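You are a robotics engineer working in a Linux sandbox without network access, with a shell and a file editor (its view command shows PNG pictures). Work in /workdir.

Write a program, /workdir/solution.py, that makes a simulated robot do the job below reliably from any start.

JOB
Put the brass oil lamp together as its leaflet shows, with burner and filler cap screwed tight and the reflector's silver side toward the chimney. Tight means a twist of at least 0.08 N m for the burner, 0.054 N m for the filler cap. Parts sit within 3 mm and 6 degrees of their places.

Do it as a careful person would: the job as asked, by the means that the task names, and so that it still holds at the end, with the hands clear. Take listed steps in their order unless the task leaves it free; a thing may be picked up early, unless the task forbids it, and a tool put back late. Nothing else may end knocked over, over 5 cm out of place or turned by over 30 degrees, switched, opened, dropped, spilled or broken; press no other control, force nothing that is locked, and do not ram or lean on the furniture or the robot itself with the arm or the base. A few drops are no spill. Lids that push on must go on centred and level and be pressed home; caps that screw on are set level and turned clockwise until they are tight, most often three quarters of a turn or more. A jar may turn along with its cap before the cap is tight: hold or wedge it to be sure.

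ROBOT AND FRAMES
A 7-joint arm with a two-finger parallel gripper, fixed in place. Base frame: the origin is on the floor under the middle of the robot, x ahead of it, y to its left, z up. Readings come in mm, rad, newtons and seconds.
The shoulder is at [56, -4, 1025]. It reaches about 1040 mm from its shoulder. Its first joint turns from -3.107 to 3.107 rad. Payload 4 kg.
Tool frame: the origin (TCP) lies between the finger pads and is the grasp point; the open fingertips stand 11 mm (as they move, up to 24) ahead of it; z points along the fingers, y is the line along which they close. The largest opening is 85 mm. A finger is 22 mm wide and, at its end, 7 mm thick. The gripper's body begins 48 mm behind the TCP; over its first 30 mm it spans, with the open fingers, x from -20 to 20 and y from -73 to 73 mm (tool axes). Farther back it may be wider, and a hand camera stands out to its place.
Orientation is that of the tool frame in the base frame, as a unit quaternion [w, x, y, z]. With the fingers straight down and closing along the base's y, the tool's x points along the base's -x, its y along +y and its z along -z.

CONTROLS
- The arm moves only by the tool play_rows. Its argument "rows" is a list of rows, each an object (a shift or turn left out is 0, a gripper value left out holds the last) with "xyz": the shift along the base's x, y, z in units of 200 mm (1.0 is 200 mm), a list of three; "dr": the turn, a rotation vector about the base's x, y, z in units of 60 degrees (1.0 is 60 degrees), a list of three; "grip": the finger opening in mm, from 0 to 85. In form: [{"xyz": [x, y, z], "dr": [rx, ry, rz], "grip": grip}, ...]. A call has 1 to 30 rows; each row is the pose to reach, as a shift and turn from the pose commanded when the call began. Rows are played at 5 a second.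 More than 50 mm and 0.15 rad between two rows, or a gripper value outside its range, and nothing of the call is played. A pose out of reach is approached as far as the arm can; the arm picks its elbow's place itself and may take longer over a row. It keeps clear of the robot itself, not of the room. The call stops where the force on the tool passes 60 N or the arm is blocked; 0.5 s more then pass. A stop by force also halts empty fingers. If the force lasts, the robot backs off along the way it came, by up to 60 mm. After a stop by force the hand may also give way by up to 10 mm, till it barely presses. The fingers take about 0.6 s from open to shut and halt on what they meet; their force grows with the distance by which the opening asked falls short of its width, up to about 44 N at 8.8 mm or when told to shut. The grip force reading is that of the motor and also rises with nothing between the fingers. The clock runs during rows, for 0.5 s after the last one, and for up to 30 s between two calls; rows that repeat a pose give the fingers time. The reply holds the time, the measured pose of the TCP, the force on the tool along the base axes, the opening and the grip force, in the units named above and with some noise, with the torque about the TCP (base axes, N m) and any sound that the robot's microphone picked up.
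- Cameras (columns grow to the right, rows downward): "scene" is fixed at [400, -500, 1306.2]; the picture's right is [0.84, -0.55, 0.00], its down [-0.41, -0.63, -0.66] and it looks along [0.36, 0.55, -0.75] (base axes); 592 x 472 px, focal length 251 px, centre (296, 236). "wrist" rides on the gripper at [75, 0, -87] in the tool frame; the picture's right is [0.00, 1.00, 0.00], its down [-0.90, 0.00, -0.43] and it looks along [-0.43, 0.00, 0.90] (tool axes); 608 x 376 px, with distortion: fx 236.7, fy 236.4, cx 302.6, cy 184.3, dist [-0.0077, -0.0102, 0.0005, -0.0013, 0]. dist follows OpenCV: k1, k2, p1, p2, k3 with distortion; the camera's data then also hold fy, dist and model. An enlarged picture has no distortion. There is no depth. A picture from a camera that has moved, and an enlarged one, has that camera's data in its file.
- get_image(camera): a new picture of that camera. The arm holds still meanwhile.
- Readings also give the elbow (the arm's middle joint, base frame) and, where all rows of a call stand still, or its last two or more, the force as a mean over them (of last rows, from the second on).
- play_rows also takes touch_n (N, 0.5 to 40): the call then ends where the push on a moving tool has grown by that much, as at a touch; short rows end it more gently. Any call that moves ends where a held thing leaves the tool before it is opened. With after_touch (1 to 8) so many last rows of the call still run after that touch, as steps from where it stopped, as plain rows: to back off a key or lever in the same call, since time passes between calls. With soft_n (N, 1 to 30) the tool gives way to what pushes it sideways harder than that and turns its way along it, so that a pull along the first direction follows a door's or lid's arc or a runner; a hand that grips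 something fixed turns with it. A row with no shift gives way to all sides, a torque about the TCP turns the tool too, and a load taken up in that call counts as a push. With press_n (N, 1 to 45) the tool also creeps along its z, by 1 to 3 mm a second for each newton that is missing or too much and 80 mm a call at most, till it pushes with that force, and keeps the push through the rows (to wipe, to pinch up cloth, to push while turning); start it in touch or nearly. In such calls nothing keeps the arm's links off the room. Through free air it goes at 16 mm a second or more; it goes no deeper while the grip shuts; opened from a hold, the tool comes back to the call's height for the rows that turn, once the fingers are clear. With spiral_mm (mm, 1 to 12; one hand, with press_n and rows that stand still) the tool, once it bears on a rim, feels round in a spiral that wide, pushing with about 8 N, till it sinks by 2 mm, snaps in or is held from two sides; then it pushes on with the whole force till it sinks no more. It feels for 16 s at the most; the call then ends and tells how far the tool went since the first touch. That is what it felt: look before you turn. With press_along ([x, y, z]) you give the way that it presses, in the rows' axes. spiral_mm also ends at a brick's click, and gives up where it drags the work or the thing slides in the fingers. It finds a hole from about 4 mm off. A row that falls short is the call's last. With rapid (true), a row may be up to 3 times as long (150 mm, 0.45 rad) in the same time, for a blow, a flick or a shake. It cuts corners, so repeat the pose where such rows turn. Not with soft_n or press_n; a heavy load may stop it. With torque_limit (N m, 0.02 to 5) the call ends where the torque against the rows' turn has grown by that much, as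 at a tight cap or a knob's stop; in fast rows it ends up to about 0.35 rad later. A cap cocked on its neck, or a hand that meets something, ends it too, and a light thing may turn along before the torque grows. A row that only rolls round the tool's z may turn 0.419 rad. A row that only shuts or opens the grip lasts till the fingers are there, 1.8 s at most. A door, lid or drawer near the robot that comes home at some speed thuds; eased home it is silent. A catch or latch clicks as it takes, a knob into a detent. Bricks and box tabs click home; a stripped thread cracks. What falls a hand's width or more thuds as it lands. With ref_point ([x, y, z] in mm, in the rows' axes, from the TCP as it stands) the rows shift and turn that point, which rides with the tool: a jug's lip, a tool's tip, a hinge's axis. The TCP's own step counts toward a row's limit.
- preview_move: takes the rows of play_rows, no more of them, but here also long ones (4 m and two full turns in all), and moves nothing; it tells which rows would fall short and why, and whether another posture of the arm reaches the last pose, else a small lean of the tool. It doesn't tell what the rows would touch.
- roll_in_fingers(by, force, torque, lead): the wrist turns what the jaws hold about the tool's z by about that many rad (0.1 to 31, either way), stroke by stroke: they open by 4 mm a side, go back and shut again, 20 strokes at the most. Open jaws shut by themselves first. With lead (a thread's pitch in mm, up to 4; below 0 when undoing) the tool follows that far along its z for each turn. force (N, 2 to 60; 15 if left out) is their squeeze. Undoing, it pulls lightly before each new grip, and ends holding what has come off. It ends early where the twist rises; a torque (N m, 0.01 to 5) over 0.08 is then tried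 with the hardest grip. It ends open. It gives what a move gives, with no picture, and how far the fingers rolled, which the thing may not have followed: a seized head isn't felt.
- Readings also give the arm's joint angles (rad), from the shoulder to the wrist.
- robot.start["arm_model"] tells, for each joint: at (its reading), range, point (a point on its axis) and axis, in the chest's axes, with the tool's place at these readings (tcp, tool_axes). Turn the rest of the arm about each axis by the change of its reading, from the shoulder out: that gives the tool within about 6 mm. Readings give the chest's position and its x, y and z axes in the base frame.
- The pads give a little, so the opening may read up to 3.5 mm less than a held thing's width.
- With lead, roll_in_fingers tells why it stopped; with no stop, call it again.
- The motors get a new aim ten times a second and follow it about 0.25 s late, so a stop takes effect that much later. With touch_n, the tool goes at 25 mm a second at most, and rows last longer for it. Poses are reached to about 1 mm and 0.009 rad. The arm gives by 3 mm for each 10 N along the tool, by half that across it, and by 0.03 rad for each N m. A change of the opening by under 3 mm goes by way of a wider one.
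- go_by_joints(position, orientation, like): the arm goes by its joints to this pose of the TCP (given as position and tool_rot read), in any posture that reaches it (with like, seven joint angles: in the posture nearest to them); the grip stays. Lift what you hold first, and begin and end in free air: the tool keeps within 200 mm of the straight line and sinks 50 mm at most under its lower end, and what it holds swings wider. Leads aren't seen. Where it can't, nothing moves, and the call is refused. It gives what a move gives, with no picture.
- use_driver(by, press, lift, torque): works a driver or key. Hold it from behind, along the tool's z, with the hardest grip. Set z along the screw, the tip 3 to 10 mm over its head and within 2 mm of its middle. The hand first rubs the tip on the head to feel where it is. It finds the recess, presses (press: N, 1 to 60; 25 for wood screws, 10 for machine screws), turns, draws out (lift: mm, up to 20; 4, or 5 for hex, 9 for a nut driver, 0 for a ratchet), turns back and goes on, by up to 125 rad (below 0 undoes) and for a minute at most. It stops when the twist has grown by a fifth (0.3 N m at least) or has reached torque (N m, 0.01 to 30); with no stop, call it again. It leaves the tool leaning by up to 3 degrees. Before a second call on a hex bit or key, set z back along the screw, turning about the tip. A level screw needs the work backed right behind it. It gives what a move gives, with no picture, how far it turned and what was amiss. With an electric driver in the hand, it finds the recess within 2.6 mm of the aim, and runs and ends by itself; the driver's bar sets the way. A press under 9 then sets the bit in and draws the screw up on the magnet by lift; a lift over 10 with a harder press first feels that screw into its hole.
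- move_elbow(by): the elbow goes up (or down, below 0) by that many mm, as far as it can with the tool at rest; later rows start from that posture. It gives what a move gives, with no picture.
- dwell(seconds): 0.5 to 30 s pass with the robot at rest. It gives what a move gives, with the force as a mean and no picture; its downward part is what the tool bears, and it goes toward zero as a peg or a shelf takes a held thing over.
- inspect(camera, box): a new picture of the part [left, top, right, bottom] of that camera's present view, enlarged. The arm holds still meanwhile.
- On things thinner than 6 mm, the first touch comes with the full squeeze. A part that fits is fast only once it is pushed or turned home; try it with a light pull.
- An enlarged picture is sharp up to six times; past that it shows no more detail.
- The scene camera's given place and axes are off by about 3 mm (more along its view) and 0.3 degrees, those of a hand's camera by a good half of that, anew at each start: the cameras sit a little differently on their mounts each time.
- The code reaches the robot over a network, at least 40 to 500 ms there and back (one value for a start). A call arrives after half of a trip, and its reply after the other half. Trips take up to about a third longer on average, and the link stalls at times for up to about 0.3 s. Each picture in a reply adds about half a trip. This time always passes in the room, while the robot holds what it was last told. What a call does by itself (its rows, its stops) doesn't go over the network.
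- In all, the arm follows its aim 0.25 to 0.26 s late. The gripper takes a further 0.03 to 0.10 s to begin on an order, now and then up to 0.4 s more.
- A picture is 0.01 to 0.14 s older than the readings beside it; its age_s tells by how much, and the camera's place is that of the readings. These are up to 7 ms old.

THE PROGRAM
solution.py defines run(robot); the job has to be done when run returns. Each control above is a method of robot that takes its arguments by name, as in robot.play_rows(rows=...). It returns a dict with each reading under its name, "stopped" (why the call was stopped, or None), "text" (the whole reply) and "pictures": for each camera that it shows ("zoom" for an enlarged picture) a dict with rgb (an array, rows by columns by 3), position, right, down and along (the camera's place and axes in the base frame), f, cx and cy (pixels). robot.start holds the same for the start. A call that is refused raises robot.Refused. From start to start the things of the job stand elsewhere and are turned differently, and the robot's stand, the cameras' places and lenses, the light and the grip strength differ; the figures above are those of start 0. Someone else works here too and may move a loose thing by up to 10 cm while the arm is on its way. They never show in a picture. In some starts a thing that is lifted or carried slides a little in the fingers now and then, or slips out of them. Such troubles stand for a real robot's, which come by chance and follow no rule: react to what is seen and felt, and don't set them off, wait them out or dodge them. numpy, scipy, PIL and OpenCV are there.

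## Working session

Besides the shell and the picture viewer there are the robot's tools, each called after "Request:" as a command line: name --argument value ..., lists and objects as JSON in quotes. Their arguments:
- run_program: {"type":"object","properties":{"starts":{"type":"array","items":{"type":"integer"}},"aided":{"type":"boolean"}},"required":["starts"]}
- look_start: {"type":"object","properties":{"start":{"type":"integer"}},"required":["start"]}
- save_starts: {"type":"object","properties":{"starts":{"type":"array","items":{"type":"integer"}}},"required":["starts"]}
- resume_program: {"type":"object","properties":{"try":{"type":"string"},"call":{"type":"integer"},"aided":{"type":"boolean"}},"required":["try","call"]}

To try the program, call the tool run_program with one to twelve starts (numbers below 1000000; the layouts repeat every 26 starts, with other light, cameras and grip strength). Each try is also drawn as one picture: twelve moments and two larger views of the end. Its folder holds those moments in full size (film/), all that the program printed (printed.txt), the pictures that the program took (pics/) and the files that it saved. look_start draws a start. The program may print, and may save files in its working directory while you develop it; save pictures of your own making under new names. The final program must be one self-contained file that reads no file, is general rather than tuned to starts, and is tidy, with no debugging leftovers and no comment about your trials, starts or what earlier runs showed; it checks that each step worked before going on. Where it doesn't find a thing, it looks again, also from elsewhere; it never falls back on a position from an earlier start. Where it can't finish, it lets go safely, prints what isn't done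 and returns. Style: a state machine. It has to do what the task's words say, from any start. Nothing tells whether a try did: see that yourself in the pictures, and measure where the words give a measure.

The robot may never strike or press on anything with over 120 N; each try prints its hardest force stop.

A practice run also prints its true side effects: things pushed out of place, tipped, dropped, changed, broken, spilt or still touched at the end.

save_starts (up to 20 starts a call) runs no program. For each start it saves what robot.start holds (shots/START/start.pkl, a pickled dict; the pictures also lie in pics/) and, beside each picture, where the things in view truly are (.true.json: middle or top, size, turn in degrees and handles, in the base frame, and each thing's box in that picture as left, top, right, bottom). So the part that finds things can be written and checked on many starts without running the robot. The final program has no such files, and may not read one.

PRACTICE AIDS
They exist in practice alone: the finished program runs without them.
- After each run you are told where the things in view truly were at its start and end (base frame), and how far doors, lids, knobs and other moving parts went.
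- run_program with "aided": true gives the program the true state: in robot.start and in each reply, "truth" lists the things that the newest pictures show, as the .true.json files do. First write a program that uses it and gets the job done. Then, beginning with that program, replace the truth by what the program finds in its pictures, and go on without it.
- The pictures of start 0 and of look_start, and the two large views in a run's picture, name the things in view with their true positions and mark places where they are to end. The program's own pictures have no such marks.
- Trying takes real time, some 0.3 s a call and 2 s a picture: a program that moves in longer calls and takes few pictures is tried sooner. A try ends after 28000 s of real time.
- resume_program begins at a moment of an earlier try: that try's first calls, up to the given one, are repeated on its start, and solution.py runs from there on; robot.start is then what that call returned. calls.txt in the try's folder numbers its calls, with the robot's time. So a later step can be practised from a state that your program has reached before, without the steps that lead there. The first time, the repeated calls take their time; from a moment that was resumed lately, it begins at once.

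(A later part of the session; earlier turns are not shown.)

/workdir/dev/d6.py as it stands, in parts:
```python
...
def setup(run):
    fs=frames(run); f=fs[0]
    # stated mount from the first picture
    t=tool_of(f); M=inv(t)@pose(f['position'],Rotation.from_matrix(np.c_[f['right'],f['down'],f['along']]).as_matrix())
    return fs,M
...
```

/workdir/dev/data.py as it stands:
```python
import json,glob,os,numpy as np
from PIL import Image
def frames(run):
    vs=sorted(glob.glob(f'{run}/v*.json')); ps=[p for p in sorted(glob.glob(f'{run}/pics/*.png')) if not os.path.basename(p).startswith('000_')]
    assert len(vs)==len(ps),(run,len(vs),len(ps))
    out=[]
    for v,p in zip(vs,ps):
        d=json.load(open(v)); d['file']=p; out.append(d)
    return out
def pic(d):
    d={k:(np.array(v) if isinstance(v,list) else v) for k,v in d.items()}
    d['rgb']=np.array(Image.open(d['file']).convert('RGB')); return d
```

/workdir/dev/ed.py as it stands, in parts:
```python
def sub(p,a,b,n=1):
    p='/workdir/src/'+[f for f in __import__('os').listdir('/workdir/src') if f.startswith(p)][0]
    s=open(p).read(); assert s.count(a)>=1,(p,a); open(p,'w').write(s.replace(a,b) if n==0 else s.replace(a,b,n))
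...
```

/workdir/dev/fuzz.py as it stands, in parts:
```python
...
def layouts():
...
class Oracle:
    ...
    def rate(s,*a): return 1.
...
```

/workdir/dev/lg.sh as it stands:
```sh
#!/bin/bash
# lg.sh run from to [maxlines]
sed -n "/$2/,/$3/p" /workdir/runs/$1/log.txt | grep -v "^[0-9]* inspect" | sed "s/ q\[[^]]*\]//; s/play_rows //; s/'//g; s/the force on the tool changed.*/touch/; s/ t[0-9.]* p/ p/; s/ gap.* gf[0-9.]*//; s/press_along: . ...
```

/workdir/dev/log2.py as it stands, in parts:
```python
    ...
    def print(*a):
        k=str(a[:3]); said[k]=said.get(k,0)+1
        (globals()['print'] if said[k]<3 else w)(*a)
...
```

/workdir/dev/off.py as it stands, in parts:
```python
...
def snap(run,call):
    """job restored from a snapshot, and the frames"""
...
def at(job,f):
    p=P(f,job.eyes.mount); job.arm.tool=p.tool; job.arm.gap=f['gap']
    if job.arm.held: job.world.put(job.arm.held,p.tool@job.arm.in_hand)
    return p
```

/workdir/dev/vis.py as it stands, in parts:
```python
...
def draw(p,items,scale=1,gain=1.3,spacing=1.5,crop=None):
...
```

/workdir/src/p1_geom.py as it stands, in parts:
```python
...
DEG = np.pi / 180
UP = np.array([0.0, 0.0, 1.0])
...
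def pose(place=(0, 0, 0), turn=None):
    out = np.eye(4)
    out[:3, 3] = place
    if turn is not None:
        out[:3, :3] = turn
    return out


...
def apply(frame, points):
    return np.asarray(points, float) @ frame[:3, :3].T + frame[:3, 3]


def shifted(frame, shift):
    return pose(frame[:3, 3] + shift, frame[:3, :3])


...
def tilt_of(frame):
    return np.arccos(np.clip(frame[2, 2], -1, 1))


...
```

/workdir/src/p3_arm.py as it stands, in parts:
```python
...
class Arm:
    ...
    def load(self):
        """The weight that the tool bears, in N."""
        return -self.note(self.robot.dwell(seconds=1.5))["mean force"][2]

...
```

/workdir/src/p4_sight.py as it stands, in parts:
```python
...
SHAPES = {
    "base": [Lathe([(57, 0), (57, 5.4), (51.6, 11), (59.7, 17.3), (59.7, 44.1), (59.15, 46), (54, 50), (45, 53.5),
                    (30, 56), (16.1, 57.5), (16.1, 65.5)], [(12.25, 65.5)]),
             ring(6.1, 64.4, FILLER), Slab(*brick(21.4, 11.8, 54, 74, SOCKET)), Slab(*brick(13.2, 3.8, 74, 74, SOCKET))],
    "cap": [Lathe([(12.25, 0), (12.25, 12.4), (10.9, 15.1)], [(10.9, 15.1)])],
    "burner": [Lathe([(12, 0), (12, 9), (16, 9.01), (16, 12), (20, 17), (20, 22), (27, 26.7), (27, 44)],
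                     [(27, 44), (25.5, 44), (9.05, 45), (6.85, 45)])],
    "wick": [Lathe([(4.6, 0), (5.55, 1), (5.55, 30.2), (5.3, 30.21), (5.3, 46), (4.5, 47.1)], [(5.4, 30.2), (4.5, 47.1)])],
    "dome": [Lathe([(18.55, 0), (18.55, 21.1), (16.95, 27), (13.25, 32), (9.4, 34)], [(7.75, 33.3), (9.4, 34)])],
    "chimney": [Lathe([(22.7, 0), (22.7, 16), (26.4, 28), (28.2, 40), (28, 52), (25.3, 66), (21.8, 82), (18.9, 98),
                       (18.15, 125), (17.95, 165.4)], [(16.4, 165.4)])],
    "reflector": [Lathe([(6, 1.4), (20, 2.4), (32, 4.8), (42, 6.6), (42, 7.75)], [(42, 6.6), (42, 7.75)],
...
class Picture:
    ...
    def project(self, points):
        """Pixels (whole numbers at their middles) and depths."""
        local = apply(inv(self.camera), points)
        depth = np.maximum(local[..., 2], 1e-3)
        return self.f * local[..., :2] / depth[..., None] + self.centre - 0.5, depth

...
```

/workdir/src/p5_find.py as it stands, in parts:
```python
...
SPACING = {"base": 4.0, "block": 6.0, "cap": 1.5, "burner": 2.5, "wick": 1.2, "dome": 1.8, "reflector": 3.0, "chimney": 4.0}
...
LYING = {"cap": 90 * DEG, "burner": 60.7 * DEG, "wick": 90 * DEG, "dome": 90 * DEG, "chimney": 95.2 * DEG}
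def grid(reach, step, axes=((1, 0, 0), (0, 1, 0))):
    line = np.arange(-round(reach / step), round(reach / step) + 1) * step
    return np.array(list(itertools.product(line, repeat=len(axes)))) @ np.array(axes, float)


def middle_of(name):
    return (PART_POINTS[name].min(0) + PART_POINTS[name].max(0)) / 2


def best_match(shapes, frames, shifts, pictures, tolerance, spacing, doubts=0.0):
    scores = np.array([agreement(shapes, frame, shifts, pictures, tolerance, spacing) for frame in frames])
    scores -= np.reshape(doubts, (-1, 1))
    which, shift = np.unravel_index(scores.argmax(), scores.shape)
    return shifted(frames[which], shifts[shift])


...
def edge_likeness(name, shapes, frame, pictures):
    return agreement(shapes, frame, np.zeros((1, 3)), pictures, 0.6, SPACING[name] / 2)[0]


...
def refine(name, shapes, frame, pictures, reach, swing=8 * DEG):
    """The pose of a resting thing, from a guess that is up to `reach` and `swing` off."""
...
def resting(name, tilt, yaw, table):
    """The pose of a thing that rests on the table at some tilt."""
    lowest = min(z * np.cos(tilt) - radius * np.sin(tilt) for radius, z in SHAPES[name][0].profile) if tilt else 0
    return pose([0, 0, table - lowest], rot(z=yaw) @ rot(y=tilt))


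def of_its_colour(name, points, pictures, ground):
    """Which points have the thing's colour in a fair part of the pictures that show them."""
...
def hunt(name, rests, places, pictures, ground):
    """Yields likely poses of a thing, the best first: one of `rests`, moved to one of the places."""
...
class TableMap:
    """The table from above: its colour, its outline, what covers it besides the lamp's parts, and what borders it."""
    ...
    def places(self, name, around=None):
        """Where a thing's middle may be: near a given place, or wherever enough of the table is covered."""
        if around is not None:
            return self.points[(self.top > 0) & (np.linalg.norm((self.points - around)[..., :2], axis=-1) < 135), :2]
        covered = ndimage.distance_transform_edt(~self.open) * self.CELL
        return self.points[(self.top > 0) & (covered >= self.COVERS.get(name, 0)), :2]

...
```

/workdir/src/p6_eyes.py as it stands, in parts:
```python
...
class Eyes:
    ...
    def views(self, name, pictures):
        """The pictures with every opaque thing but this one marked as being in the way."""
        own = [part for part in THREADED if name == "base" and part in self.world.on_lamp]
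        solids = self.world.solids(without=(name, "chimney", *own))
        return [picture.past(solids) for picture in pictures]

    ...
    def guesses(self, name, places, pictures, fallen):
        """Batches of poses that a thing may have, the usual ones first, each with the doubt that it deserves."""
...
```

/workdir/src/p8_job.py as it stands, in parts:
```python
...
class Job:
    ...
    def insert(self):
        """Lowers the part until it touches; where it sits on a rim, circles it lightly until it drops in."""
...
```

```bash
cd /workdir; cat dev/vis.py | head -40; ls runs/039_start56/pics | sed -n '1,12p' | tr '\n' ' '; ls runs/039_start56/v*.json | head -4
```

```text
import sys; sys.path.insert(0,'/workdir/dev'); sys.path.insert(0,'/workdir')
import glob as _g
for _f in sorted(_g.glob('/workdir/src/p[1-8]*.py')): exec(compile(open(_f).read(),_f,'exec'))
from data import *; from viz import cat
np.set_printoptions(precision=2,suppress=True,linewidth=200)
HH={'base':37,'cap':7.5,'burner':22.5,'wick':23.5,'dome':17,'chimney':82.5,'block':11}
def tpose(T,k):
    t=T[k]; R=rot(z=t['yaw']*DEG)
    if k=='reflector': return pose(np.array(t['centre'])+R@[0,3+np.sin(t['tilt']*DEG)*58,-58.5],R@rot(x=t['tilt']*DEG))
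    p=np.array(t['centre'])-[0,0,HH[k]]
    if abs(p[2]-740)<1.1: p[2]=740
    return pose(p,R)
def tool_of(d):
    w,x,y,z=d['quat']; return pose(d['tcp'],Rotation.from_quat([x,y,z,w]).as_matrix())
def P(f,mount):
    d=pic(f); t=tool_of(d); p=Picture(d,t,mount,[(t@a,b) for a,b in finger_solids(d['gap'])]); p.d=d; return p
def draw(p,items,scale=1,gain=1.3,spacing=1.5,crop=None):
    im=np.clip(p.rgb*gain,0,255).astype(np.uint8); im=cv2.resize(im,None,fx=scale,fy=scale,interpolation=cv2.INTER_CUBIC); allq=[]
    for name,F in items:
        pts,_=p.edges_of(SHAPES[name] if isinstance(name,str) else name,F,spacing); q=(p.project(pts)[0]+.5)*scale-.5; allq.append(q)
        for u in q:
            if abs(u).max()<5000: cv2.circle(im,(int(u[0]*16),int(u[1]*16)),10,(255,0,255),-1,cv2.LINE_AA,4)
    if crop:
        q=np.vstack(allq); lo=np.maximum(q.min(0)-crop,0).astype(int); hi=(q.max(0)+crop).astype(int); im=im[lo[1]:hi[1],lo[0]:hi[0]]
    return im
STARTS=[0,2,3,4,6,7,8,11,12,14,15,16]

NOM=pose([75,0,-87],rot(y=-25.46*DEG)@rot(z=np.pi/2))
def side_pic(n,M,off=(-.5,.37,-.7)):
    from viz import load
    d=load(n); st=pose(d['position']-off,Rotation.from_matrix(np.c_[d['right'],d['down'],d['along']]).as_matrix()); p=Picture(d,st@inv(NOM),M); p.d=d; return p

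Eyes.mount=property(lambda s:s.lenses['wrist'].mount)
000_scene.json 000_scene.png 000_wrist.json 000_wrist.png 004_zoom.json 004_zoom.png 006_zoom.json 006_zoom.png 009_zoom.json 009_zoom.png 011_zoom.json 011_zoom.png runs/039_start56/v003.json
runs/039_start56/v005.json
runs/039_start56/v007.json
runs/039_start56/v009.json
```

```bash
cd /workdir; cat dev/data.py; cat > /tmp/a.py <<'E'
import sys; sys.path.insert(0,'/workdir/dev')
from off import *
ims=[]
for run,call,true in (('runs/039_start56',235,(563,-25)),('runs/039_start56',242,(563,-25)),('runs/039_start52',220,(583,-472)),('runs/039_start52',228,(583,-472))):
    fs,job,w,e=snap(run,call+2); f=[f for f in fs if f['call']<=call][-1]; p=at(job,f)
    F=pose([*true,740.]); G=w.poses['dome']
    print(f['call'],f['tag'],p.size,e.rate('dome',refine('dome',SHAPES['dome'],F,[p],4),[p]),refine('dome',SHAPES['dome'],F,[p],4)[:3,3],e.rate('dome',G,[p]))
    q=p.project(apply(F,[0,0,17]))[0].astype(int); 
    def cr(im): 
        im=cv2.copyMakeBorder(im,200,200,200,200,0); return im[q[1]+200-130:q[1]+200+130,q[0]+200-150:q[0]+200+150]
    ims+=[cr(draw(p,[])),cr(draw(p,[('dome',F)])),cr(draw(p,[('dome',G)]))]
cat(ims,'/tmp/a.png',3)
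E
python /tmp/a.py
```

```text
import json,glob,os,numpy as np
from PIL import Image
def frames(run):
    vs=sorted(glob.glob(f'{run}/v*.json')); ps=[p for p in sorted(glob.glob(f'{run}/pics/*.png')) if not os.path.basename(p).startswith('000_')]
    assert len(vs)==len(ps),(run,len(vs),len(ps))
    out=[]
    for v,p in zip(vs,ps):
        d=json.load(open(v)); d['file']=p; out.append(d)
    return out
def pic(d):
    d={k:(np.array(v) if isinstance(v,list) else v) for k,v in d.items()}
    d['rgb']=np.array(Image.open(d['file']).convert('RGB')); return d
231 SURVEY dome [608 378] 0.5720529995856234 [563.23 -25.62 740.  ] 0.5721721406590828
242 PICK dome [608 378] 0.7388968076810384 [563.33 -25.46 740.  ] 0.771010854969854
216 VERIFY wick [608 378] 0.0 [ 579. -476.  740.] 0.0
228 PICK dome [608 378] 0.7143181832760694 [ 582.91 -471.76  740.  ] 0.46531673518983574
```

View /tmp/a.png

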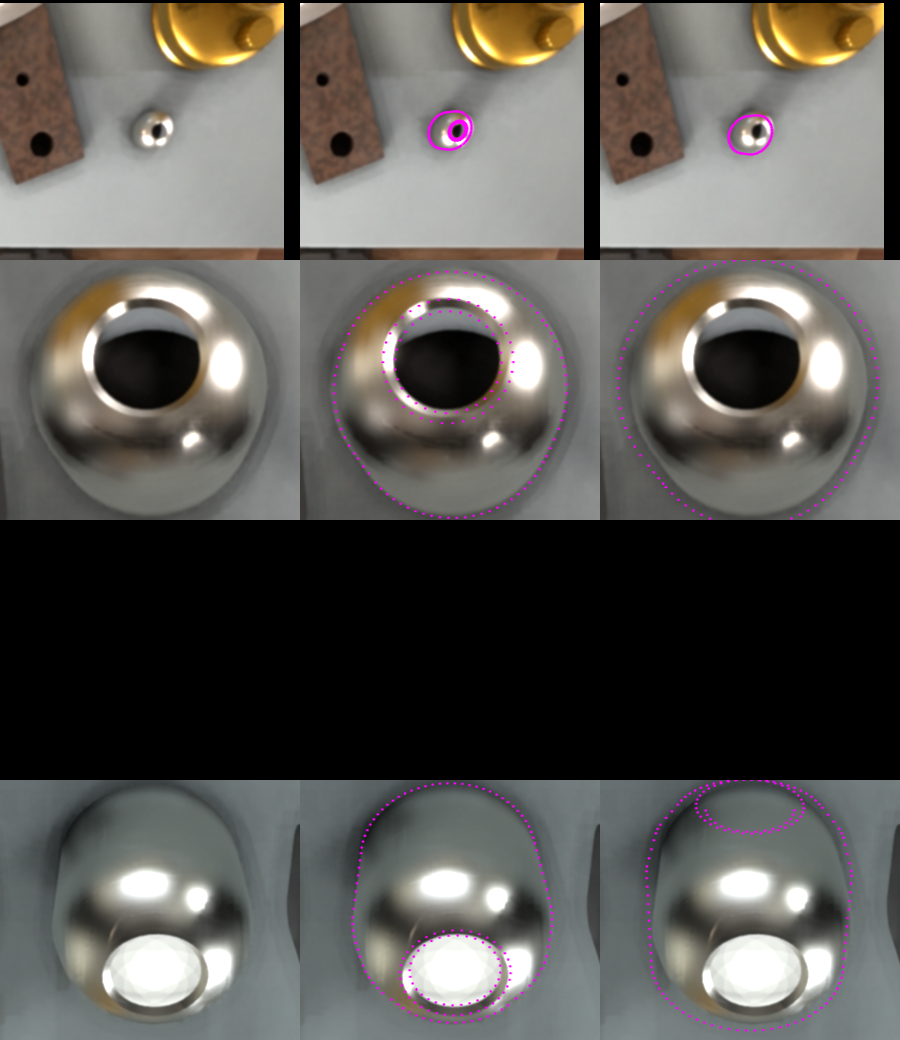

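```bash
cd /workdir; cat > /tmp/a.py <<'E'
import sys; sys.path.insert(0,'/workdir/dev')
from off import *
ims=[]
run='runs/039_start55'
for call in (77,86-2,137,162+5):
    fs,job,w,e=snap(run,call+3); f=[f for f in fs if f['call']<=call and not f['tag'].startswith('SURV')][-1]; p=at(job,f)
    F=pose([627,-362,740.]); G=refine('cap',SHAPES['cap'],F,e.views('cap',[p]),4)
    print(f['call'],f['tag'],p.size,edge_likeness('cap',SHAPES['cap'],F,[p]),e.rate('cap',F,[p]),G[:3,3],edge_likeness('cap',SHAPES['cap'],G,[p]),e.rate('cap',G,[p]))
    ims+=[draw(p,[('cap',G)],0.8,spacing=2.5)]
cat(ims,'/tmp/a.png',2)
E
python /tmp/a.py; dev/lg.sh 039_start55 "STATE CARRY cap @46" "STATE SURVEY cap @49"
```

```text
77 LOCATE cap [608 378] 0.3552348159228679 0.3552348159228679 [ 628.82 -361.93  740.  ] 0.4705600405970674 0.4705600405970674
77 LOCATE cap [608 378] 0.3552348159228679 0.3552348159228679 [ 628.82 -361.93  740.  ] 0.4705600405970674 0.4705600405970674
137 LOCATE cap [608 378] 0.3744213567795429 0.3744213567795429 [ 628.76 -362.1   740.  ] 0.5099999951750865 0.5099999951750865
167 PICK cap [608 378] 0.40627977802170573 0.40627977802170573 [ 625.91 -363.99  740.  ] 0.639004443370976 0.639004443370976
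## STATE CARRY cap @46
47 {n: 13, g: 0.0, d: [-26.2, 14.5, 198.1]} p[652.4, -328.1, 894.1] F[-0.5, -0.6, -0.4] Tz-0.02 [stopped in row 8: the held thing left the tool; the commanded pose is now
## RECOVER cap the cap slipped out of the fingers
## STATE RECOVER cap @47
48 {n: 2, g: 32.0, d: [0.0, 0.0, 0.0]} p[652.8, -327.7, 895.0] F[0.3, -0.5, -0.1] Tz-0.04 
49 {n: 5, g: 32.0, d: [0.0, 0.0, 25.0]} p[653.6, -327.5, 920.5] F[0.1, 0.3, 0.7] Tz-0.01 
## STATE SURVEY cap @49
```

View /tmp/a.png

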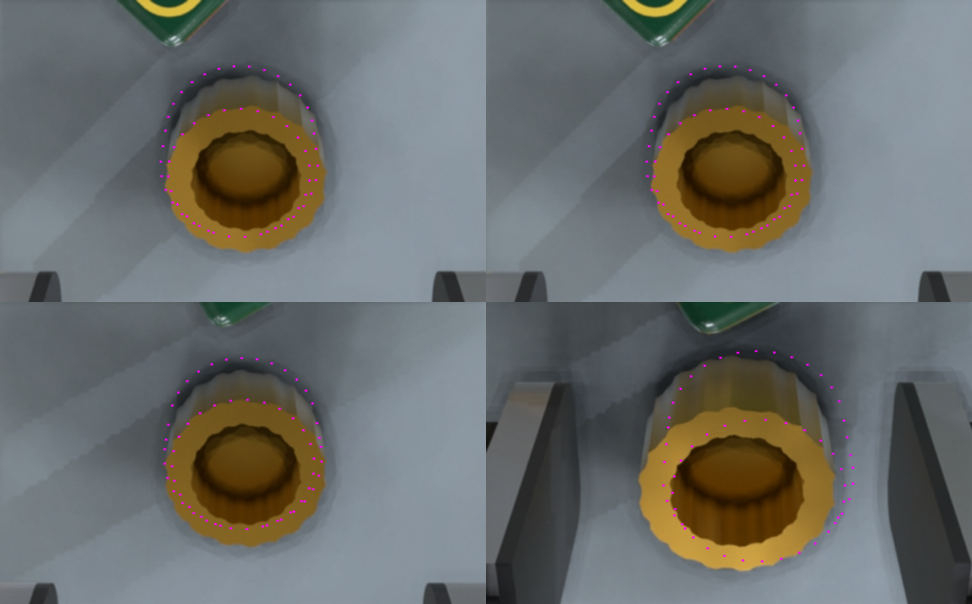

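```bash
cd /workdir; for d in runs/*; do n=$(ls $d/pics/*.png 2>/dev/null | wc -l); v=$(ls $d/v*.json 2>/dev/null| wc -l); s=$(ls $d/snap*.bin 2>/dev/null | wc -l); [ $n -gt 9 ] && echo -n "$(basename $d):$n/$v/$s "; done; echo; ls shots | tr '\n' ' '; cat dev/dropdata.py; ls dev
```

```text
030_start20:14/12/2 031_start20:23/21/9 032_start26:61/0/0 032_start29:63/0/0 032_start30:76/0/0 032_start31:70/0/0 032_start34:64/0/0 032_start35:65/0/0 032_start36:65/0/0 032_start37:62/0/0 032_start38:67/0/0 032_start39:73/0/0 032_start40:115/0/0 032_start41:72/0/0 033_start0:63/61/41 033_start1:80/78/46 033_start12:87/85/48 033_start15:80/78/29 033_start18:91/89/36 033_start19:65/63/45 033_start23:92/90/38 033_start4:92/90/38 033_start5:116/114/32 033_start8:66/64/43 034_start0:67/65/32 034_start13:26/24/10 034_start16:58/56/26 034_start19:52/50/23 034_start21:38/36/18 034_start24:56/54/26 034_start5:60/58/28 034_start9:61/59/28 035_start27:61/59/50 035_start28:66/64/54 035_start32:74/72/57 035_start33:63/61/53 035_start43:62/60/52 035_start45:61/59/50 035_start47:62/60/52 035_start48:71/69/54 035_start51:65/63/52 035_start57:61/59/50 035_start65:63/61/53 035_start67:61/59/50 037_start125:38/36/8 039_start42:62/60/52 039_start44:71/69/54 039_start46:61/59/50 039_start49:74/72/58 039_start50:61/59/50 039_start52:73/71/72 039_start55:84/82/32 039_start56:125/123/78 039_start60:72/70/54 039_start61:66/64/52 039_start62:68/66/56 039_start63:65/63/53 
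0 1 10 11 12 13 14 15 16 17 18 19 2 20 21 22 23 24 25 3 4 5 6 7 8 9 

# ---- practice only: lets every part fall near where it stood, then photographs the table
def _run(robot):
    import os
    rng=np.random.default_rng(int.from_bytes(os.urandom(4),'little')); job=Job(robot); arm=job.arm; w=job.world
    job.survey(); job.gauge()
    def photos():
        e=job.eyes; ts=e.take_stock; Eyes.take_stock,keep=(lambda *a,**k:None),Eyes.take_stock
        job.surveys=0; job.part='cap'
        try: job.survey()
        except Setback as t: print('survey',t)
        Eyes.take_stock=keep
    for name in ('wick','reflector','burner','cap','dome','chimney'):
        for again in range(3 if name in('reflector','wick','burner') else 2):
            job.begin(name); state=State.LOCATE
            try:
                for _ in range(5):
                    state=getattr(job,state.name.lower())()
                    if state not in (State.LOCATE,State.PICK): break
                if state is not State.CARRY: print('skip',name,state); break
                h=rng.uniform(25,65); arm.shift(h*UP); arm.held=None; arm.set_opening(min(85.,arm.gap+6)); robot.dwell(seconds=3)
                w.put(name,job.origin); arm.go_straight(arm.within_reach(shifted(arm.tool,50*UP)))
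                job.eyes.snap_around(job.origin[:3,3],130,130); t=LOG.truth[name]
                print('DROP',name,round(h+28),'from',np.round(job.origin[:3,3]),'now',t['centre'],'tilt',t['tilt'],'yaw',t['yaw'])
                if t['tilt']>4: w.poses[name]=pose([*t['centre'][:2],740-(60 if name in('reflector','chimney') else 0)]); break
                if name in('cap','dome','chimney','burner'): w.put(name,pose([*t['centre'][:2],job.origin[2,3]],job.origin[:3,:3]))
            except Setback as t:
                print('setback',name,t)
                arm.let_go(max(GRIP[name].loose,arm.opening)); arm.go_straight(arm.within_reach(shifted(arm.tool,40*UP))); break
    photos()
berr.py
bundle.py
c1.py
c10.py
c11.py
c2.py
c3.py
c4.py
c5.py
c6.py
c7.py
c8.py
c9.py
d1.py
d10.py
d11.py
d12.py
d13.py
d14.py
d15.py
d16.py
d17.py
d2.py
d3.py
d4.py
d5.py
d6.py
d7.py
d8.py
d9.py
data.py
drop.py
dropdata.py
e1.py
e10.py
e2.py
e3.py
e4.py
e5.py
e6.py
e7.py
e8.py
e9.py
ed.py
fuzz.py
fz.sh
j1.py
kin.py
kin0.py
layouts.pkl
lg.sh
lib0.py
lib1.py
log.py
log2.py
mounts.pkl
off.py
ortho.py
refl.py
reflx.py
res.sh
slides.py
t1.py
vis.py
viz.py
```

```bash
cd /workdir; python -c "
import pickle; L=pickle.load(open('dev/layouts.pkl','rb')); print(type(L),len(L)); k=list(L)[0]; print(k,L[k])" | cut -c1-900; cat > /tmp/a.py <<'E'
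import sys; sys.path.insert(0,'/workdir/dev')
from off import *
ims=[]
for run,call in (('runs/039_start52',366),('runs/039_start52',370),('runs/039_start56',281),('runs/039_start56',323),('runs/039_start56',366),('runs/039_start56',402)):
    fs,job,w,e=snap(run,call+5); f=[f for f in fs if f['call']<=call and not f['tag'].startswith('SURV')][-1]; p=at(job,f)
    fs,job,w,e=snap(run,call); G=w.poses['dome']
    print(f['call'],f['tag'],G[:3,3],tilt_of(G)/DEG)
    ims+=[draw(p,[('dome',G)],0.65,spacing=2.5)]
cat(ims,'/tmp/a.png',3)
E
python /tmp/a.py
```

```text
<class 'dict'> 26
9 ({'base': array([[-3.70813894e-01,  9.28707196e-01,  0.00000000e+00,
         7.46164077e+02],
       [-9.28707196e-01, -3.70813894e-01,  0.00000000e+00,
        -8.87922044e+01],
       [ 0.00000000e+00,  0.00000000e+00,  1.00000000e+00,
         7.40000000e+02],
       [ 0.00000000e+00,  0.00000000e+00,  0.00000000e+00,
         1.00000000e+00]]), 'block': array([[-3.86448771e-02, -9.99253008e-01,  0.00000000e+00,
         6.60418496e+02],
       [ 9.99253008e-01, -3.86448771e-02,  0.00000000e+00,
         1.74412848e+02],
       [ 0.00000000e+00,  0.00000000e+00,  1.00000000e+00,
         7.40000000e+02],
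       [ 0.00000000e+00,  0.00000000e+00,  0.00000000e+00,
         1.00000000e+00]]), 'reflector': array([[ 4.26023480e-02,  9.98890207e-01, -2.00846831e-02,
         7.19793546e+02],
       [-9.99092105e-01,  4.25952049e-02, -7.83507601e-04,
         1.75796219e+02],
       [ 7.28731221e-05,  2.00998276e-02,  9.99797975e-01,
         7.45000000e+02],
       [ 0.00000000e+00,  0.00000000e+00,  0.00000000e+00,
         1.00000000e+00]]), 'burner': array([[  1.        ,   0.        ,   0.        , 566.09455923],
       [  0.        ,   1.        ,   0.        ,  55.79429883],
       [  0.        ,   0.        ,   1.        , 740.        ],
       [  0.        ,   0.        ,   0.        ,   1.        ]]), 'cap': array([[   1.        ,    0.        ,    0.        ,  593.31467891],
       [   0.        ,    1.        ,    0.        , -335.55581528],
       [   0.        ,    0.        ,    1.        ,  740.        ],
       [   0.        ,    0.        ,    0.        ,    1.        ]]), 'wick': array([[ 3.86448771e-02,  9.99253008e-01,  0.00000000e+00,
         6.64861055e+02],
       [-9.99253008e-01,  3.86448771e-02,  0.00000000e+00,
         1.74962674e+02],
       [ 0.00000000e+00,  0.00000000e+00,  1.00000000e+00,
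         7.44000000e+02],
       [ 0.00000000e+00,  0.00000000e+00,  0.00000000e+00,
         1.00000000e+00]]), 'chimney': array([[   1.        ,    0.        ,    0.        ,  573.10813577],
       [   0.        ,    1.        ,    0.        , -107.1278267 ],
       [   0.        ,    0.        ,    1.        ,  740.        ],
       [   0.        ,    0.        ,    0.        ,    1.        ]]), 'dome': array([[  1.        ,   0.        ,   0.        , 701.37663162],
       [  0.        ,   1.        ,   0.        ,  62.90335861],
       [  0.        ,   0.        ,   1.        , 740.        ],
       [  0.        ,   0.        ,   0.        ,   1.        ]])}, {'colour': array([105.60161 , 111.07058 , 110.867004], dtype=float32), 'bare': array([[False, False, False, ..., False, False, False],
       [False, False, False, ..., False, False, False],
       [False, False, False, ..., False, False, False],
       ...,
       [False, False, False, ..., False, False, False],
       [False, False, False, ..., False, False, False],
       [False, False, False, ..., False, False, False]], shape=(207, 340)), 'open': array([[False, False, False, ..., False, False, False],
       [False, False, False, ..., False, False, False],
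       [False, False, False, ..., False, False, False],
       ...,
       [False, False, False, ..., False, False, False],
       [False, False, False, ..., False, False, False],
       [False, False, False, ..., False, False, False]], shape=(207, 340)), 'top': array([[0, 0, 0, ..., 0, 0, 0],
       [0, 0, 0, ..., 0, 0, 0],
       [0, 0, 0, ..., 0, 0, 0],
       ...,
       [0, 0, 0, ..., 0, 0, 0],
       [0, 0, 0, ..., 0, 0, 0],
       [0, 0, 0, ..., 0, 0, 0]], shape=(207, 340), dtype=uint8), 'room': array([[254, 253, 252, ..., 805, 807, 810],
       [251, 250, 249, ..., 803, 806, 808],
       [249, 247, 246, ..., 802, 804, 807],
       ...,
       [134, 132, 129, ..., 701, 704, 707],
       [136, 134, 132, ..., 702, 705, 708],
       [138, 136, 134, ..., 703, 705, 708]], shape=(207, 340), dtype=int16)})
366 LOCATE dome [ 554.61 -435.42  774.  ] 180.0
370 PICK dome [ 554.61 -435.42  774.  ] 180.0
281 LOCATE dome [568.2  -41.42 774.  ] 180.0
323 LOCATE dome [ 535.29 -114.9   758.52] 89.68568839967828
366 LOCATE dome [ 534.39 -101.94  774.  ] 180.0
402 LOCATE dome [550.77 -80.63 774.  ] 180.0
```

View /tmp/a.png

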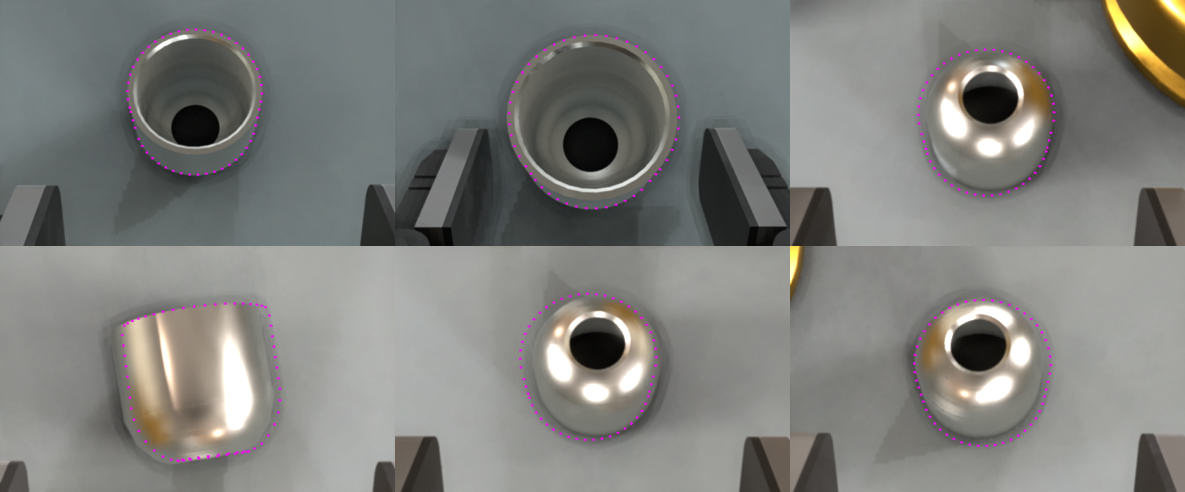

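```bash
cd /workdir; cat dev/ed.py; cat > dev/bench.py <<'E'
from off import *
import zlib
LAY={k:v[0] for k,v in pickle.load(open('/workdir/dev/layouts.pkl','rb')).items()}
def runs(pat='03[3-9]_*'):
    return [r for p in pat.split() for r in sorted(glob.glob('/workdir/runs/'+p)) if len(glob.glob(r+'/snap*.bin'))>3 and len(glob.glob(r+'/pics/*.png'))>13]
def scene(run):
    """job just after gauging, overview pictures, true poses"""
    fs,M=setup(run); k=[i for i,f in enumerate(fs) if f['tag'].startswith('GAUGE')][0]
    n=[f['call'] for f in fs[k:] if not f['tag'].startswith(('GAUGE','SURVEY'))][0]
    fs,job,w,e=snap(run,n); ps=[P(f,e.mount) for f in fs[k-8:k]]
    w.map=TableMap(ps,w.table)
    T={n:shifted(F,(w.table-740)*UP) for n,F in LAY[int(run.split('start')[1])%26].items()}
    return fs,job,w,e,ps,T
def err(name,F,G):
    m=middle_of(name); return np.linalg.norm(apply(F,m)-apply(G,m)), np.arccos(np.clip(F[:3,2]@G[:3,2],-1,1))/DEG
E
cat > /tmp/a.py <<'E'
import sys; sys.path.insert(0,'/workdir/dev')
from bench import *
for run in runs('039_start52 039_start56 039_start55 034_start21'):
    fs,job,w,e,ps,T=scene(run); w.poses={k:v for k,v in T.items() if k!='dome'}
    V=e.views('dome',ps); F=refine('dome',SHAPES['dome'],T['dome'],V,4)
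    print(run[-11:],'true',F[:3,3],'edge %.2f rate %.2f'%(edge_likeness('dome',SHAPES['dome'],F,V),e.rate('dome',F,ps)),[round(float(edge_likeness('dome',SHAPES['dome'],F,[v])),2) for v in V],'colour',of_its_colour('dome',apply(F,[[0,0,17]]),V,w.map.colour))
    t=time.time(); pl=w.map.places('dome'); rests=[resting('dome',0,0,w.table)]
    G=list(itertools.islice(hunt('dome',rests,pl,V,w.map.colour),40))
    print('  hunt rank',[k for k,g in enumerate(G) if err('dome',g,F)[0]<6],'t %.1f'%(time.time()-t),len(pl))
    for d,b in e.guesses('dome',pl,V,False):
        print('  ',d,[(np.round(err('dome',g,F)).tolist(),round(float(e.rate('dome',g,ps)),2)) for g in b],'t %.1f'%(time.time()-t))
E
python /tmp/a.py
```

```text
def sub(p,a,b,n=1):
    p='/workdir/src/'+[f for f in __import__('os').listdir('/workdir/src') if f.startswith(p)][0]
    s=open(p).read(); assert s.count(a)>=1,(p,a); open(p,'w').write(s.replace(a,b) if n==0 else s.replace(a,b,n))
def between(p,a,z,b):
    p='/workdir/src/'+[f for f in __import__('os').listdir('/workdir/src') if f.startswith(p)][0]
    s=open(p).read(); i=s.index(a); j=s.index(z,i); open(p,'w').write(s[:i]+b+s[j:])
039_start52 true [ 582.04 -472.99  740.  ] edge 0.45 rate 0.45 [0.51, 0.21, 0.0, 0.0, 0.0, 0.0, 0.34, 0.58] colour [ True]
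  hunt rank [9] t 2.0 31968
   0.0 [([260.0, 0.0], 0.04), ([257.0, 0.0], 0.05), ([2.0, 0.0], 0.47), ([285.0, 0.0], -0.03), ([11.0, 0.0], 0.37), ([272.0, 0.0], 0.03)] t 5.3
   0.03 [([3.0, 91.0], 0.71), ([264.0, 90.0], 0.14), ([144.0, 90.0], 0.14), ([11.0, 90.0], 0.56), ([19.0, 91.0], 0.54), ([133.0, 90.0], 0.5)] t 31.1
039_start56 true [560.57 -26.72 740.  ] edge 0.54 rate 0.54 [0.42, 0.51, 0.51, 0.29, 0.25, 0.61, 0.52, 0.5] colour [ True]
  hunt rank [1] t 2.1 42153
   0.0 [([0.0, 0.0], 0.54), ([328.0, 0.0], 0.08), ([192.0, 0.0], 0.2), ([250.0, 0.0], 0.23), ([195.0, 0.0], 0.2), ([5.0, 0.0], 0.45)] t 5.9
   0.03 [([195.0, 90.0], -0.03), ([197.0, 90.0], -0.08), ([190.0, 90.0], 0.02), ([193.0, 90.0], -0.12), ([157.0, 90.0], 0.0), ([339.0, 88.0], 0.17)] t 37.5
039_start55 true [588.07 -12.91 740.  ] edge 0.64 rate 0.64 [0.53, 0.46, 0.58, 0.35, 0.23, 0.61, 0.58, 0.58] colour [ True]
  hunt rank [1] t 2.4 40411
   0.0 [([104.0, 0.0], 0.22), ([0.0, 0.0], 0.63), ([192.0, 0.0], 0.02), ([116.0, 0.0], 0.14), ([105.0, 0.0], 0.17), ([176.0, 0.0], 0.01)] t 6.3
   0.03 [([103.0, 90.0], 0.41), ([394.0, 88.0], 0.16), ([111.0, 89.0], 0.19), ([5.0, 89.0], 0.53), ([102.0, 90.0], 0.3), ([100.0, 89.0], 0.3)] t 41.0
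034_start21 true [ 497.13 -370.65  740.  ] edge 0.51 rate 0.51 [0.0, 0.11, 0.45, 0.49, 0.58, 0.44, 0.08, 0.0] colour [ True]
  hunt rank [0] t 1.7 34377
   0.0 [([0.0, 0.0], 0.5), ([381.0, 0.0], 0.35), ([206.0, 0.0], 0.19), ([242.0, 0.0], 0.25), ([331.0, 0.0], 0.16), ([5.0, 0.0], 0.42)] t 4.6
   0.03 [([154.0, 89.0], -0.04), ([167.0, 89.0], 0.04), ([208.0, 90.0], 0.03), ([224.0, 90.0], 0.23), ([216.0, 90.0], 0.12), ([195.0, 90.0], 0.1)] t 30.6
```

```bash
cd /workdir; python - <<'E'
import sys; sys.path.insert(0,'dev')
from ed import *
sub('p4','[(10.9, 15.1)])],','[(10.9, 15.1), (12.25, 0), (8.1, 0)])],')
sub('p4','(13.25, 32), (9.4, 34)], [(7.75, 33.3), (9.4, 34)])],','(13.25, 32), (9.4, 34)],\n                   [(7.75, 33.3), (9.4, 34), (18.55, 0), (16.3, 0)])],')
sub('p4','[(16.4, 165.4)])],','[(16.4, 165.4), (22.7, 0)])],')
sub('p4','[(27, 44), (25.5, 44), (9.05, 45), (6.85, 45)])],','[(27, 44), (25.5, 44), (9.05, 45), (6.85, 45), (12, 0)])],')
E
cat > dev/b2.py <<'E'
from bench import *
import multiprocessing as mp
names=sys.argv[1].split(',')
def one(run):
    out=[]; fs,M=setup(run)
    for f in fs:
        st,_,name=f['tag'].partition(' ')
        if st not in('LOCATE','PICK') or name not in names: continue
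        _,job,w,e=snap(run,f['call']-1); p=at(job,f); F=w.poses[name]; mid=apply(F,middle_of(name))
        pl=mid[:2]+grid(12,2)[:,:2]; V=e.views(name,[p]); res={}
        for way,tilt,yaws in (('up',0,[0]),('ly',LYING[name],np.arange(0,360,12)*DEG),('ud',np.pi,[0])):
            if way=='up' and name=='wick': continue
            rests=[resting(name,tilt,y,w.table) for y in yaws]
            G=[refine(name,SHAPES[name],g,V,4) for g in itertools.islice(hunt(name,rests,pl,V,w.map.colour),2)]
            res[way]=max([(round(float(e.rate(name,g,[p])),2),np.round(apply(g,middle_of(name))[:2],1).tolist()) for g in G],default=(0,None))
        t=f['truth'].get(name) if f.get('truth') else None
        out.append(f"{run[-11:]} {f['call']} {st[:3]} {name} est t{tilt_of(F)/DEG:.0f} "+' '.join(f"{k} {v[0]}" for k,v in res.items())+f" at {max(res.values())[1]}"+(f" truth {t['centre']} t{t['tilt']}" if t else ''))
    return out
if __name__=='__main__':
    with mp.Pool(2) as pool:
        for o in pool.imap(one,runs(sys.argv[2])): print('\n'.join(o),flush=True)
E
cd dev; export OMP_NUM_THREADS=1 OPENBLAS_NUM_THREADS=1; time python b2.py dome '035_* 039_*' > /tmp/dome.txt; cd ..; grep -v "start5[26]" /tmp/dome.txt | cut -c1-90
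```

```text
035_start27 200 LOC dome est t0 up 0.63 ly 0.58 ud 0.68 at [485.7, -237.8]
035_start27 203 PIC dome est t0 up 0.58 ly 0.56 ud 0.63 at [488.8, -238.7]
035_start28 210 LOC dome est t0 up 0.68 ly 0.51 ud 0.59 at [633.2, -93.4]
035_start28 213 PIC dome est t0 up 0.55 ly 0.57 ud 0.49 at [634.9, -94.9]
035_start32 270 LOC dome est t0 up 0.71 ly 0.62 ud 0.67 at [730.3, 9.7]
035_start32 275 PIC dome est t0 up 0.58 ly 0.59 ud 0.55 at [738.9, 9.6]
035_start33 226 LOC dome est t0 up 0.63 ly 0.49 ud 0.58 at [609.5, -28.5]
035_start33 230 PIC dome est t0 up 0.61 ly 0.5 ud 0.59 at [609.4, -28.9]
035_start43 211 LOC dome est t0 up 0.69 ly 0.58 ud 0.65 at [463.4, -119.1]
035_start43 216 PIC dome est t0 up 0.61 ly 0.55 ud 0.59 at [463.7, -119.4]
035_start45 202 LOC dome est t0 up 0.7 ly 0.56 ud 0.6 at [541.3, -23.8]
035_start45 208 PIC dome est t0 up 0.68 ly 0.44 ud 0.53 at [541.4, -23.5]
035_start47 231 LOC dome est t0 up 0.66 ly 0.66 ud 0.62 at [500.9, -373.1]
035_start47 235 PIC dome est t0 up 0.56 ly 0.54 ud 0.59 at [502.5, -375.8]
035_start48 232 LOC dome est t0 up 0.74 ly 0.6 ud 0.61 at [684.9, -318.8]
035_start48 236 PIC dome est t0 up 0.66 ly 0.61 ud 0.6 at [684.7, -318.8]
035_start51 215 LOC dome est t0 up 0.73 ly 0.66 ud 0.68 at [715.0, -166.7]
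035_start51 218 PIC dome est t0 up 0.52 ly 0.53 ud 0.61 at [721.2, -168.7]
035_start57 206 LOC dome est t0 up 0.67 ly 0.54 ud 0.65 at [534.3, -189.7]
035_start57 214 PIC dome est t0 up 0.59 ly 0.56 ud 0.57 at [534.1, -189.7]
035_start65 226 LOC dome est t0 up 0.72 ly 0.57 ud 0.7 at [699.1, -62.9]
035_start65 230 PIC dome est t0 up 0.62 ly 0.49 ud 0.59 at [698.8, -63.2]
035_start67 214 LOC dome est t0 up 0.67 ly 0.62 ud 0.69 at [678.8, -120.5]
035_start67 221 PIC dome est t0 up 0.47 ly 0.49 ud 0.55 at [681.1, -121.4]
039_start42 212 LOC dome est t0 up 0.71 ly 0.55 ud 0.64 at [535.5, 76.6]
039_start42 219 PIC dome est t0 up 0.61 ly 0.51 ud 0.58 at [535.4, 76.9]
039_start44 269 LOC dome est t0 up 0.69 ly 0.62 ud 0.73 at [722.8, -295.9]
039_start44 275 PIC dome est t0 up 0.64 ly 0.56 ud 0.63 at [721.1, -293.4]
039_start46 221 LOC dome est t0 up 0.63 ly 0.57 ud 0.63 at [703.9, -242.9]
039_start46 226 PIC dome est t0 up 0.6 ly 0.54 ud 0.62 at [707.3, -245.4]
039_start49 233 LOC dome est t0 up 0.67 ly 0.61 ud 0.69 at [430.5, -251.5]
039_start49 236 PIC dome est t0 up 0.6 ly 0.45 ud 0.63 at [433.5, -252.9]
039_start49 268 LOC dome est t0 up 0.75 ly 0.64 ud 0.73 at [422.4, -247.5]
039_start49 272 PIC dome est t0 up 0.5 ly 0.51 ud 0.62 at [428.5, -251.5]
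039_start50 202 LOC dome est t0 up 0.71 ly 0.58 ud 0.59 at [637.2, -30.3]
039_start50 205 PIC dome est t0 up 0.66 ly 0.52 ud 0.59 at [637.2, -30.3]

039_start60 238 LOC dome est t0 up 0.66 ly 0.55 ud 0.61 at [655.8, -300.2]
039_start60 241 PIC dome est t0 up 0.5 ly 0.51 ud 0.55 at [655.7, -308.1]
039_start61 208 LOC dome est t0 up 0.67 ly 0.54 ud 0.58 at [700.9, 62.4]
039_start61 211 PIC dome est t0 up 0.59 ly 0.51 ud 0.58 at [699.4, 61.4]
039_start62 218 LOC dome est t0 up 0.71 ly 0.6 ud 0.65 at [719.7, -130.1]
039_start62 221 PIC dome est t0 up 0.38 ly 0.53 ud 0.55 at [726.5, -133.3]
039_start63 214 LOC dome est t0 up 0.65 ly 0.57 ud 0.65 at [571.9, -161.5]
039_start63 217 PIC dome est t0 up 0.56 ly 0.56 ud 0.59 at [569.3, -162.3]
real	0m28.949s
user	0m55.544s
sys	0m0.653s
```

```bash
cd /workdir; diff -rq src keep/src_035; cat > dev/b3.py <<'E'
from bench import *
import vis, multiprocessing as mp
names=sys.argv[1].split(',')
def one(run):
    out=[]; fs,M=setup(run); L=LAY[int(run.split('start')[1])%26]
    for f in fs:
        st,_,name=f['tag'].partition(' ')
        if st not in('LOCATE','PICK') or name not in names: continue
        _,job,w,e=snap(run,f['call']-1); F=w.poses[name]; mid=apply(F,middle_of(name)); line=f"{run[-11:]} {f['call']} {st[:3]} {name} t{tilt_of(F)/DEG:.0f}"
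        for faint in FAINTS:
            vis.FAINT_EDGE=faint
            p=at(job,f); V=e.views(name,[p]); res={}
            for way,tilt,yaws in (('up',0,[0]),('ly',LYING[name],np.arange(0,360,10)*DEG),('ud',np.pi,[0])):
                rests=[resting(name,tilt,y,w.table) for y in yaws]; rests=[shifted(r,(mid-apply(r,middle_of(name)))*[1,1,0]) for r in rests]
                g=best_match(SHAPES[name],rests,grid(12,1.5 if way=='ly' else 1),V,1.0,SPACING[name]); g=refine(name,SHAPES[name],g,V,2)
                res[way]=(float(edge_likeness(name,SHAPES[name],g,V)),g)
            line+=' | '+' '.join(f"{v[0]:.2f}" for v in res.values())+f" e{err(name,res['up'][1],L[name])[0]:.1f}"
        out.append(line)
    return out
FAINTS=(0.008,0.03,0.08,0.2)
if __name__=='__main__':
    with mp.Pool(2) as pool:
        for o in pool.imap(one,runs(sys.argv[2])):
            if o: print('\n'.join(o),flush=True)
E
cd dev; export OMP_NUM_THREADS=1 OPENBLAS_NUM_THREADS=1; time python b3.py dome '035_* 039_*' > /tmp/dome.txt; cd ..; grep -v "start5[26]" /tmp/dome.txt | awk 'NR%3==0' | cut -c5-; grep start56 /tmp/dome.txt | cut -c5- | awk 'NR%2==1'; grep start52 /tmp/dome.txt | cut -c5- | (head -3; tail -4)
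```

```text
Files src/p4_sight.py and keep/src_035/p4_sight.py differ
start28 210 LOC dome t0 | 0.68 0.62 0.55 e1.1 | 0.63 0.48 0.47 e1.1 | 0.51 0.29 0.33 e1.1 | 0.35 0.16 0.17 e1.1
start32 275 PIC dome t0 | 0.58 0.59 0.55 e2.0 | 0.53 0.47 0.47 e2.0 | 0.42 0.27 0.34 e2.0 | 0.26 0.16 0.19 e2.1
start43 211 LOC dome t0 | 0.69 0.56 0.65 e2.7 | 0.65 0.47 0.52 e2.8 | 0.57 0.39 0.38 e2.8 | 0.39 0.20 0.22 e2.6
start45 208 PIC dome t0 | 0.68 0.56 0.53 e3.5 | 0.66 0.47 0.44 e3.5 | 0.59 0.34 0.31 e3.6 | 0.42 0.22 0.20 e3.7
start48 232 LOC dome t0 | 0.74 0.62 0.59 e1.3 | 0.69 0.51 0.52 e1.4 | 0.57 0.34 0.34 e1.4 | 0.32 0.19 0.23 e2.2
start51 218 PIC dome t0 | 0.52 0.56 0.61 e2.5 | 0.46 0.46 0.52 e2.5 | 0.46 0.29 0.35 e3.2 | 0.27 0.20 0.17 e3.2
start65 226 LOC dome t0 | 0.72 0.63 0.70 e2.5 | 0.68 0.50 0.55 e2.5 | 0.52 0.34 0.42 e2.2 | 0.34 0.21 0.21 e2.2
start67 221 PIC dome t0 | 0.47 0.53 0.55 e2.4 | 0.53 0.43 0.45 e1.8 | 0.42 0.31 0.34 e1.8 | 0.25 0.18 0.18 e1.8
start44 269 LOC dome t0 | 0.69 0.62 0.73 e2.8 | 0.63 0.49 0.63 e2.8 | 0.52 0.28 0.44 e2.8 | 0.35 0.19 0.21 e2.8
start46 226 PIC dome t0 | 0.56 0.54 0.62 e1.6 | 0.52 0.43 0.49 e1.5 | 0.42 0.30 0.33 e1.5 | 0.24 0.16 0.17 e1.4
start49 268 LOC dome t0 | 0.75 0.63 0.73 e7.0 | 0.71 0.52 0.57 e7.0 | 0.59 0.37 0.38 e6.5 | 0.41 0.21 0.19 e6.4
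start50 205 PIC dome t0 | 0.66 0.52 0.59 e0.7 | 0.62 0.43 0.50 e0.7 | 0.53 0.29 0.33 e0.7 | 0.35 0.20 0.17 e0.7
start61 208 LOC dome t0 | 0.67 0.56 0.58 e1.0 | 0.61 0.50 0.46 e0.9 | 0.50 0.34 0.32 e0.9 | 0.34 0.16 0.16 e0.9
start62 221 PIC dome t0 | 0.58 0.56 0.55 e4.3 | 0.54 0.46 0.46 e4.3 | 0.42 0.26 0.33 e4.3 | 0.26 0.18 0.19 e4.4
start56 236 LOC dome t180 | 0.72 0.65 0.69 e2.9 | 0.67 0.53 0.59 e2.9 | 0.53 0.30 0.40 e2.9 | 0.34 0.14 0.19 e2.9
start56 242 PIC dome t180 | 0.74 0.68 0.74 e3.4 | 0.71 0.56 0.62 e3.4 | 0.59 0.42 0.39 e3.4 | 0.39 0.22 0.17 e3.4
start56 250 PIC dome t180 | 0.76 0.69 0.72 e3.3 | 0.71 0.56 0.56 e3.3 | 0.58 0.40 0.37 e3.3 | 0.38 0.20 0.16 e3.3
start56 286 PIC dome t180 | 0.73 0.64 0.69 e19.8 | 0.67 0.53 0.62 e19.8 | 0.57 0.40 0.43 e19.8 | 0.39 0.25 0.20 e19.7
start56 327 PIC dome t90 | 0.32 0.72 0.43 e80.9 | 0.26 0.64 0.39 e82.8 | 0.21 0.31 0.26 e86.6 | 0.13 0.22 0.15 e86.6
start56 371 PIC dome t180 | 0.70 0.66 0.67 e80.6 | 0.64 0.57 0.59 e80.4 | 0.55 0.34 0.40 e80.5 | 0.38 0.25 0.20 e80.4
start56 406 PIC dome t180 | 0.76 0.65 0.71 e62.2 | 0.71 0.55 0.60 e62.2 | 0.59 0.39 0.39 e62.3 | 0.39 0.22 0.17 e62.3
start56 441 PIC dome t0 | 0.53 0.59 0.55 e102.1 | 0.57 0.47 0.42 e99.0 | 0.47 0.31 0.31 e98.9 | 0.30 0.20 0.15 e98.9
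start56 452 PIC dome t0 | 0.62 0.50 0.53 e100.7 | 0.59 0.45 0.45 e99.0 | 0.47 0.33 0.31 e98.7 | 0.30 0.19 0.17 e98.6
start52 221 LOC dome t91 | 0.61 0.64 0.63 e3.4 | 0.54 0.53 0.50 e3.4 | 0.43 0.32 0.32 e3.2 | 0.23 0.16 0.14 e2.9
start52 224 LOC dome t90 | 0.67 0.62 0.63 e3.9 | 0.56 0.52 0.51 e3.4 | 0.44 0.32 0.32 e3.1 | 0.27 0.17 0.14 e3.1
start52 228 PIC dome t90 | 0.72 0.56 0.59 e3.1 | 0.67 0.49 0.47 e3.1 | 0.54 0.32 0.33 e3.2 | 0.35 0.20 0.17 e3.2
real	1m13.642s
user	2m14.974s
sys	0m0.656s
```

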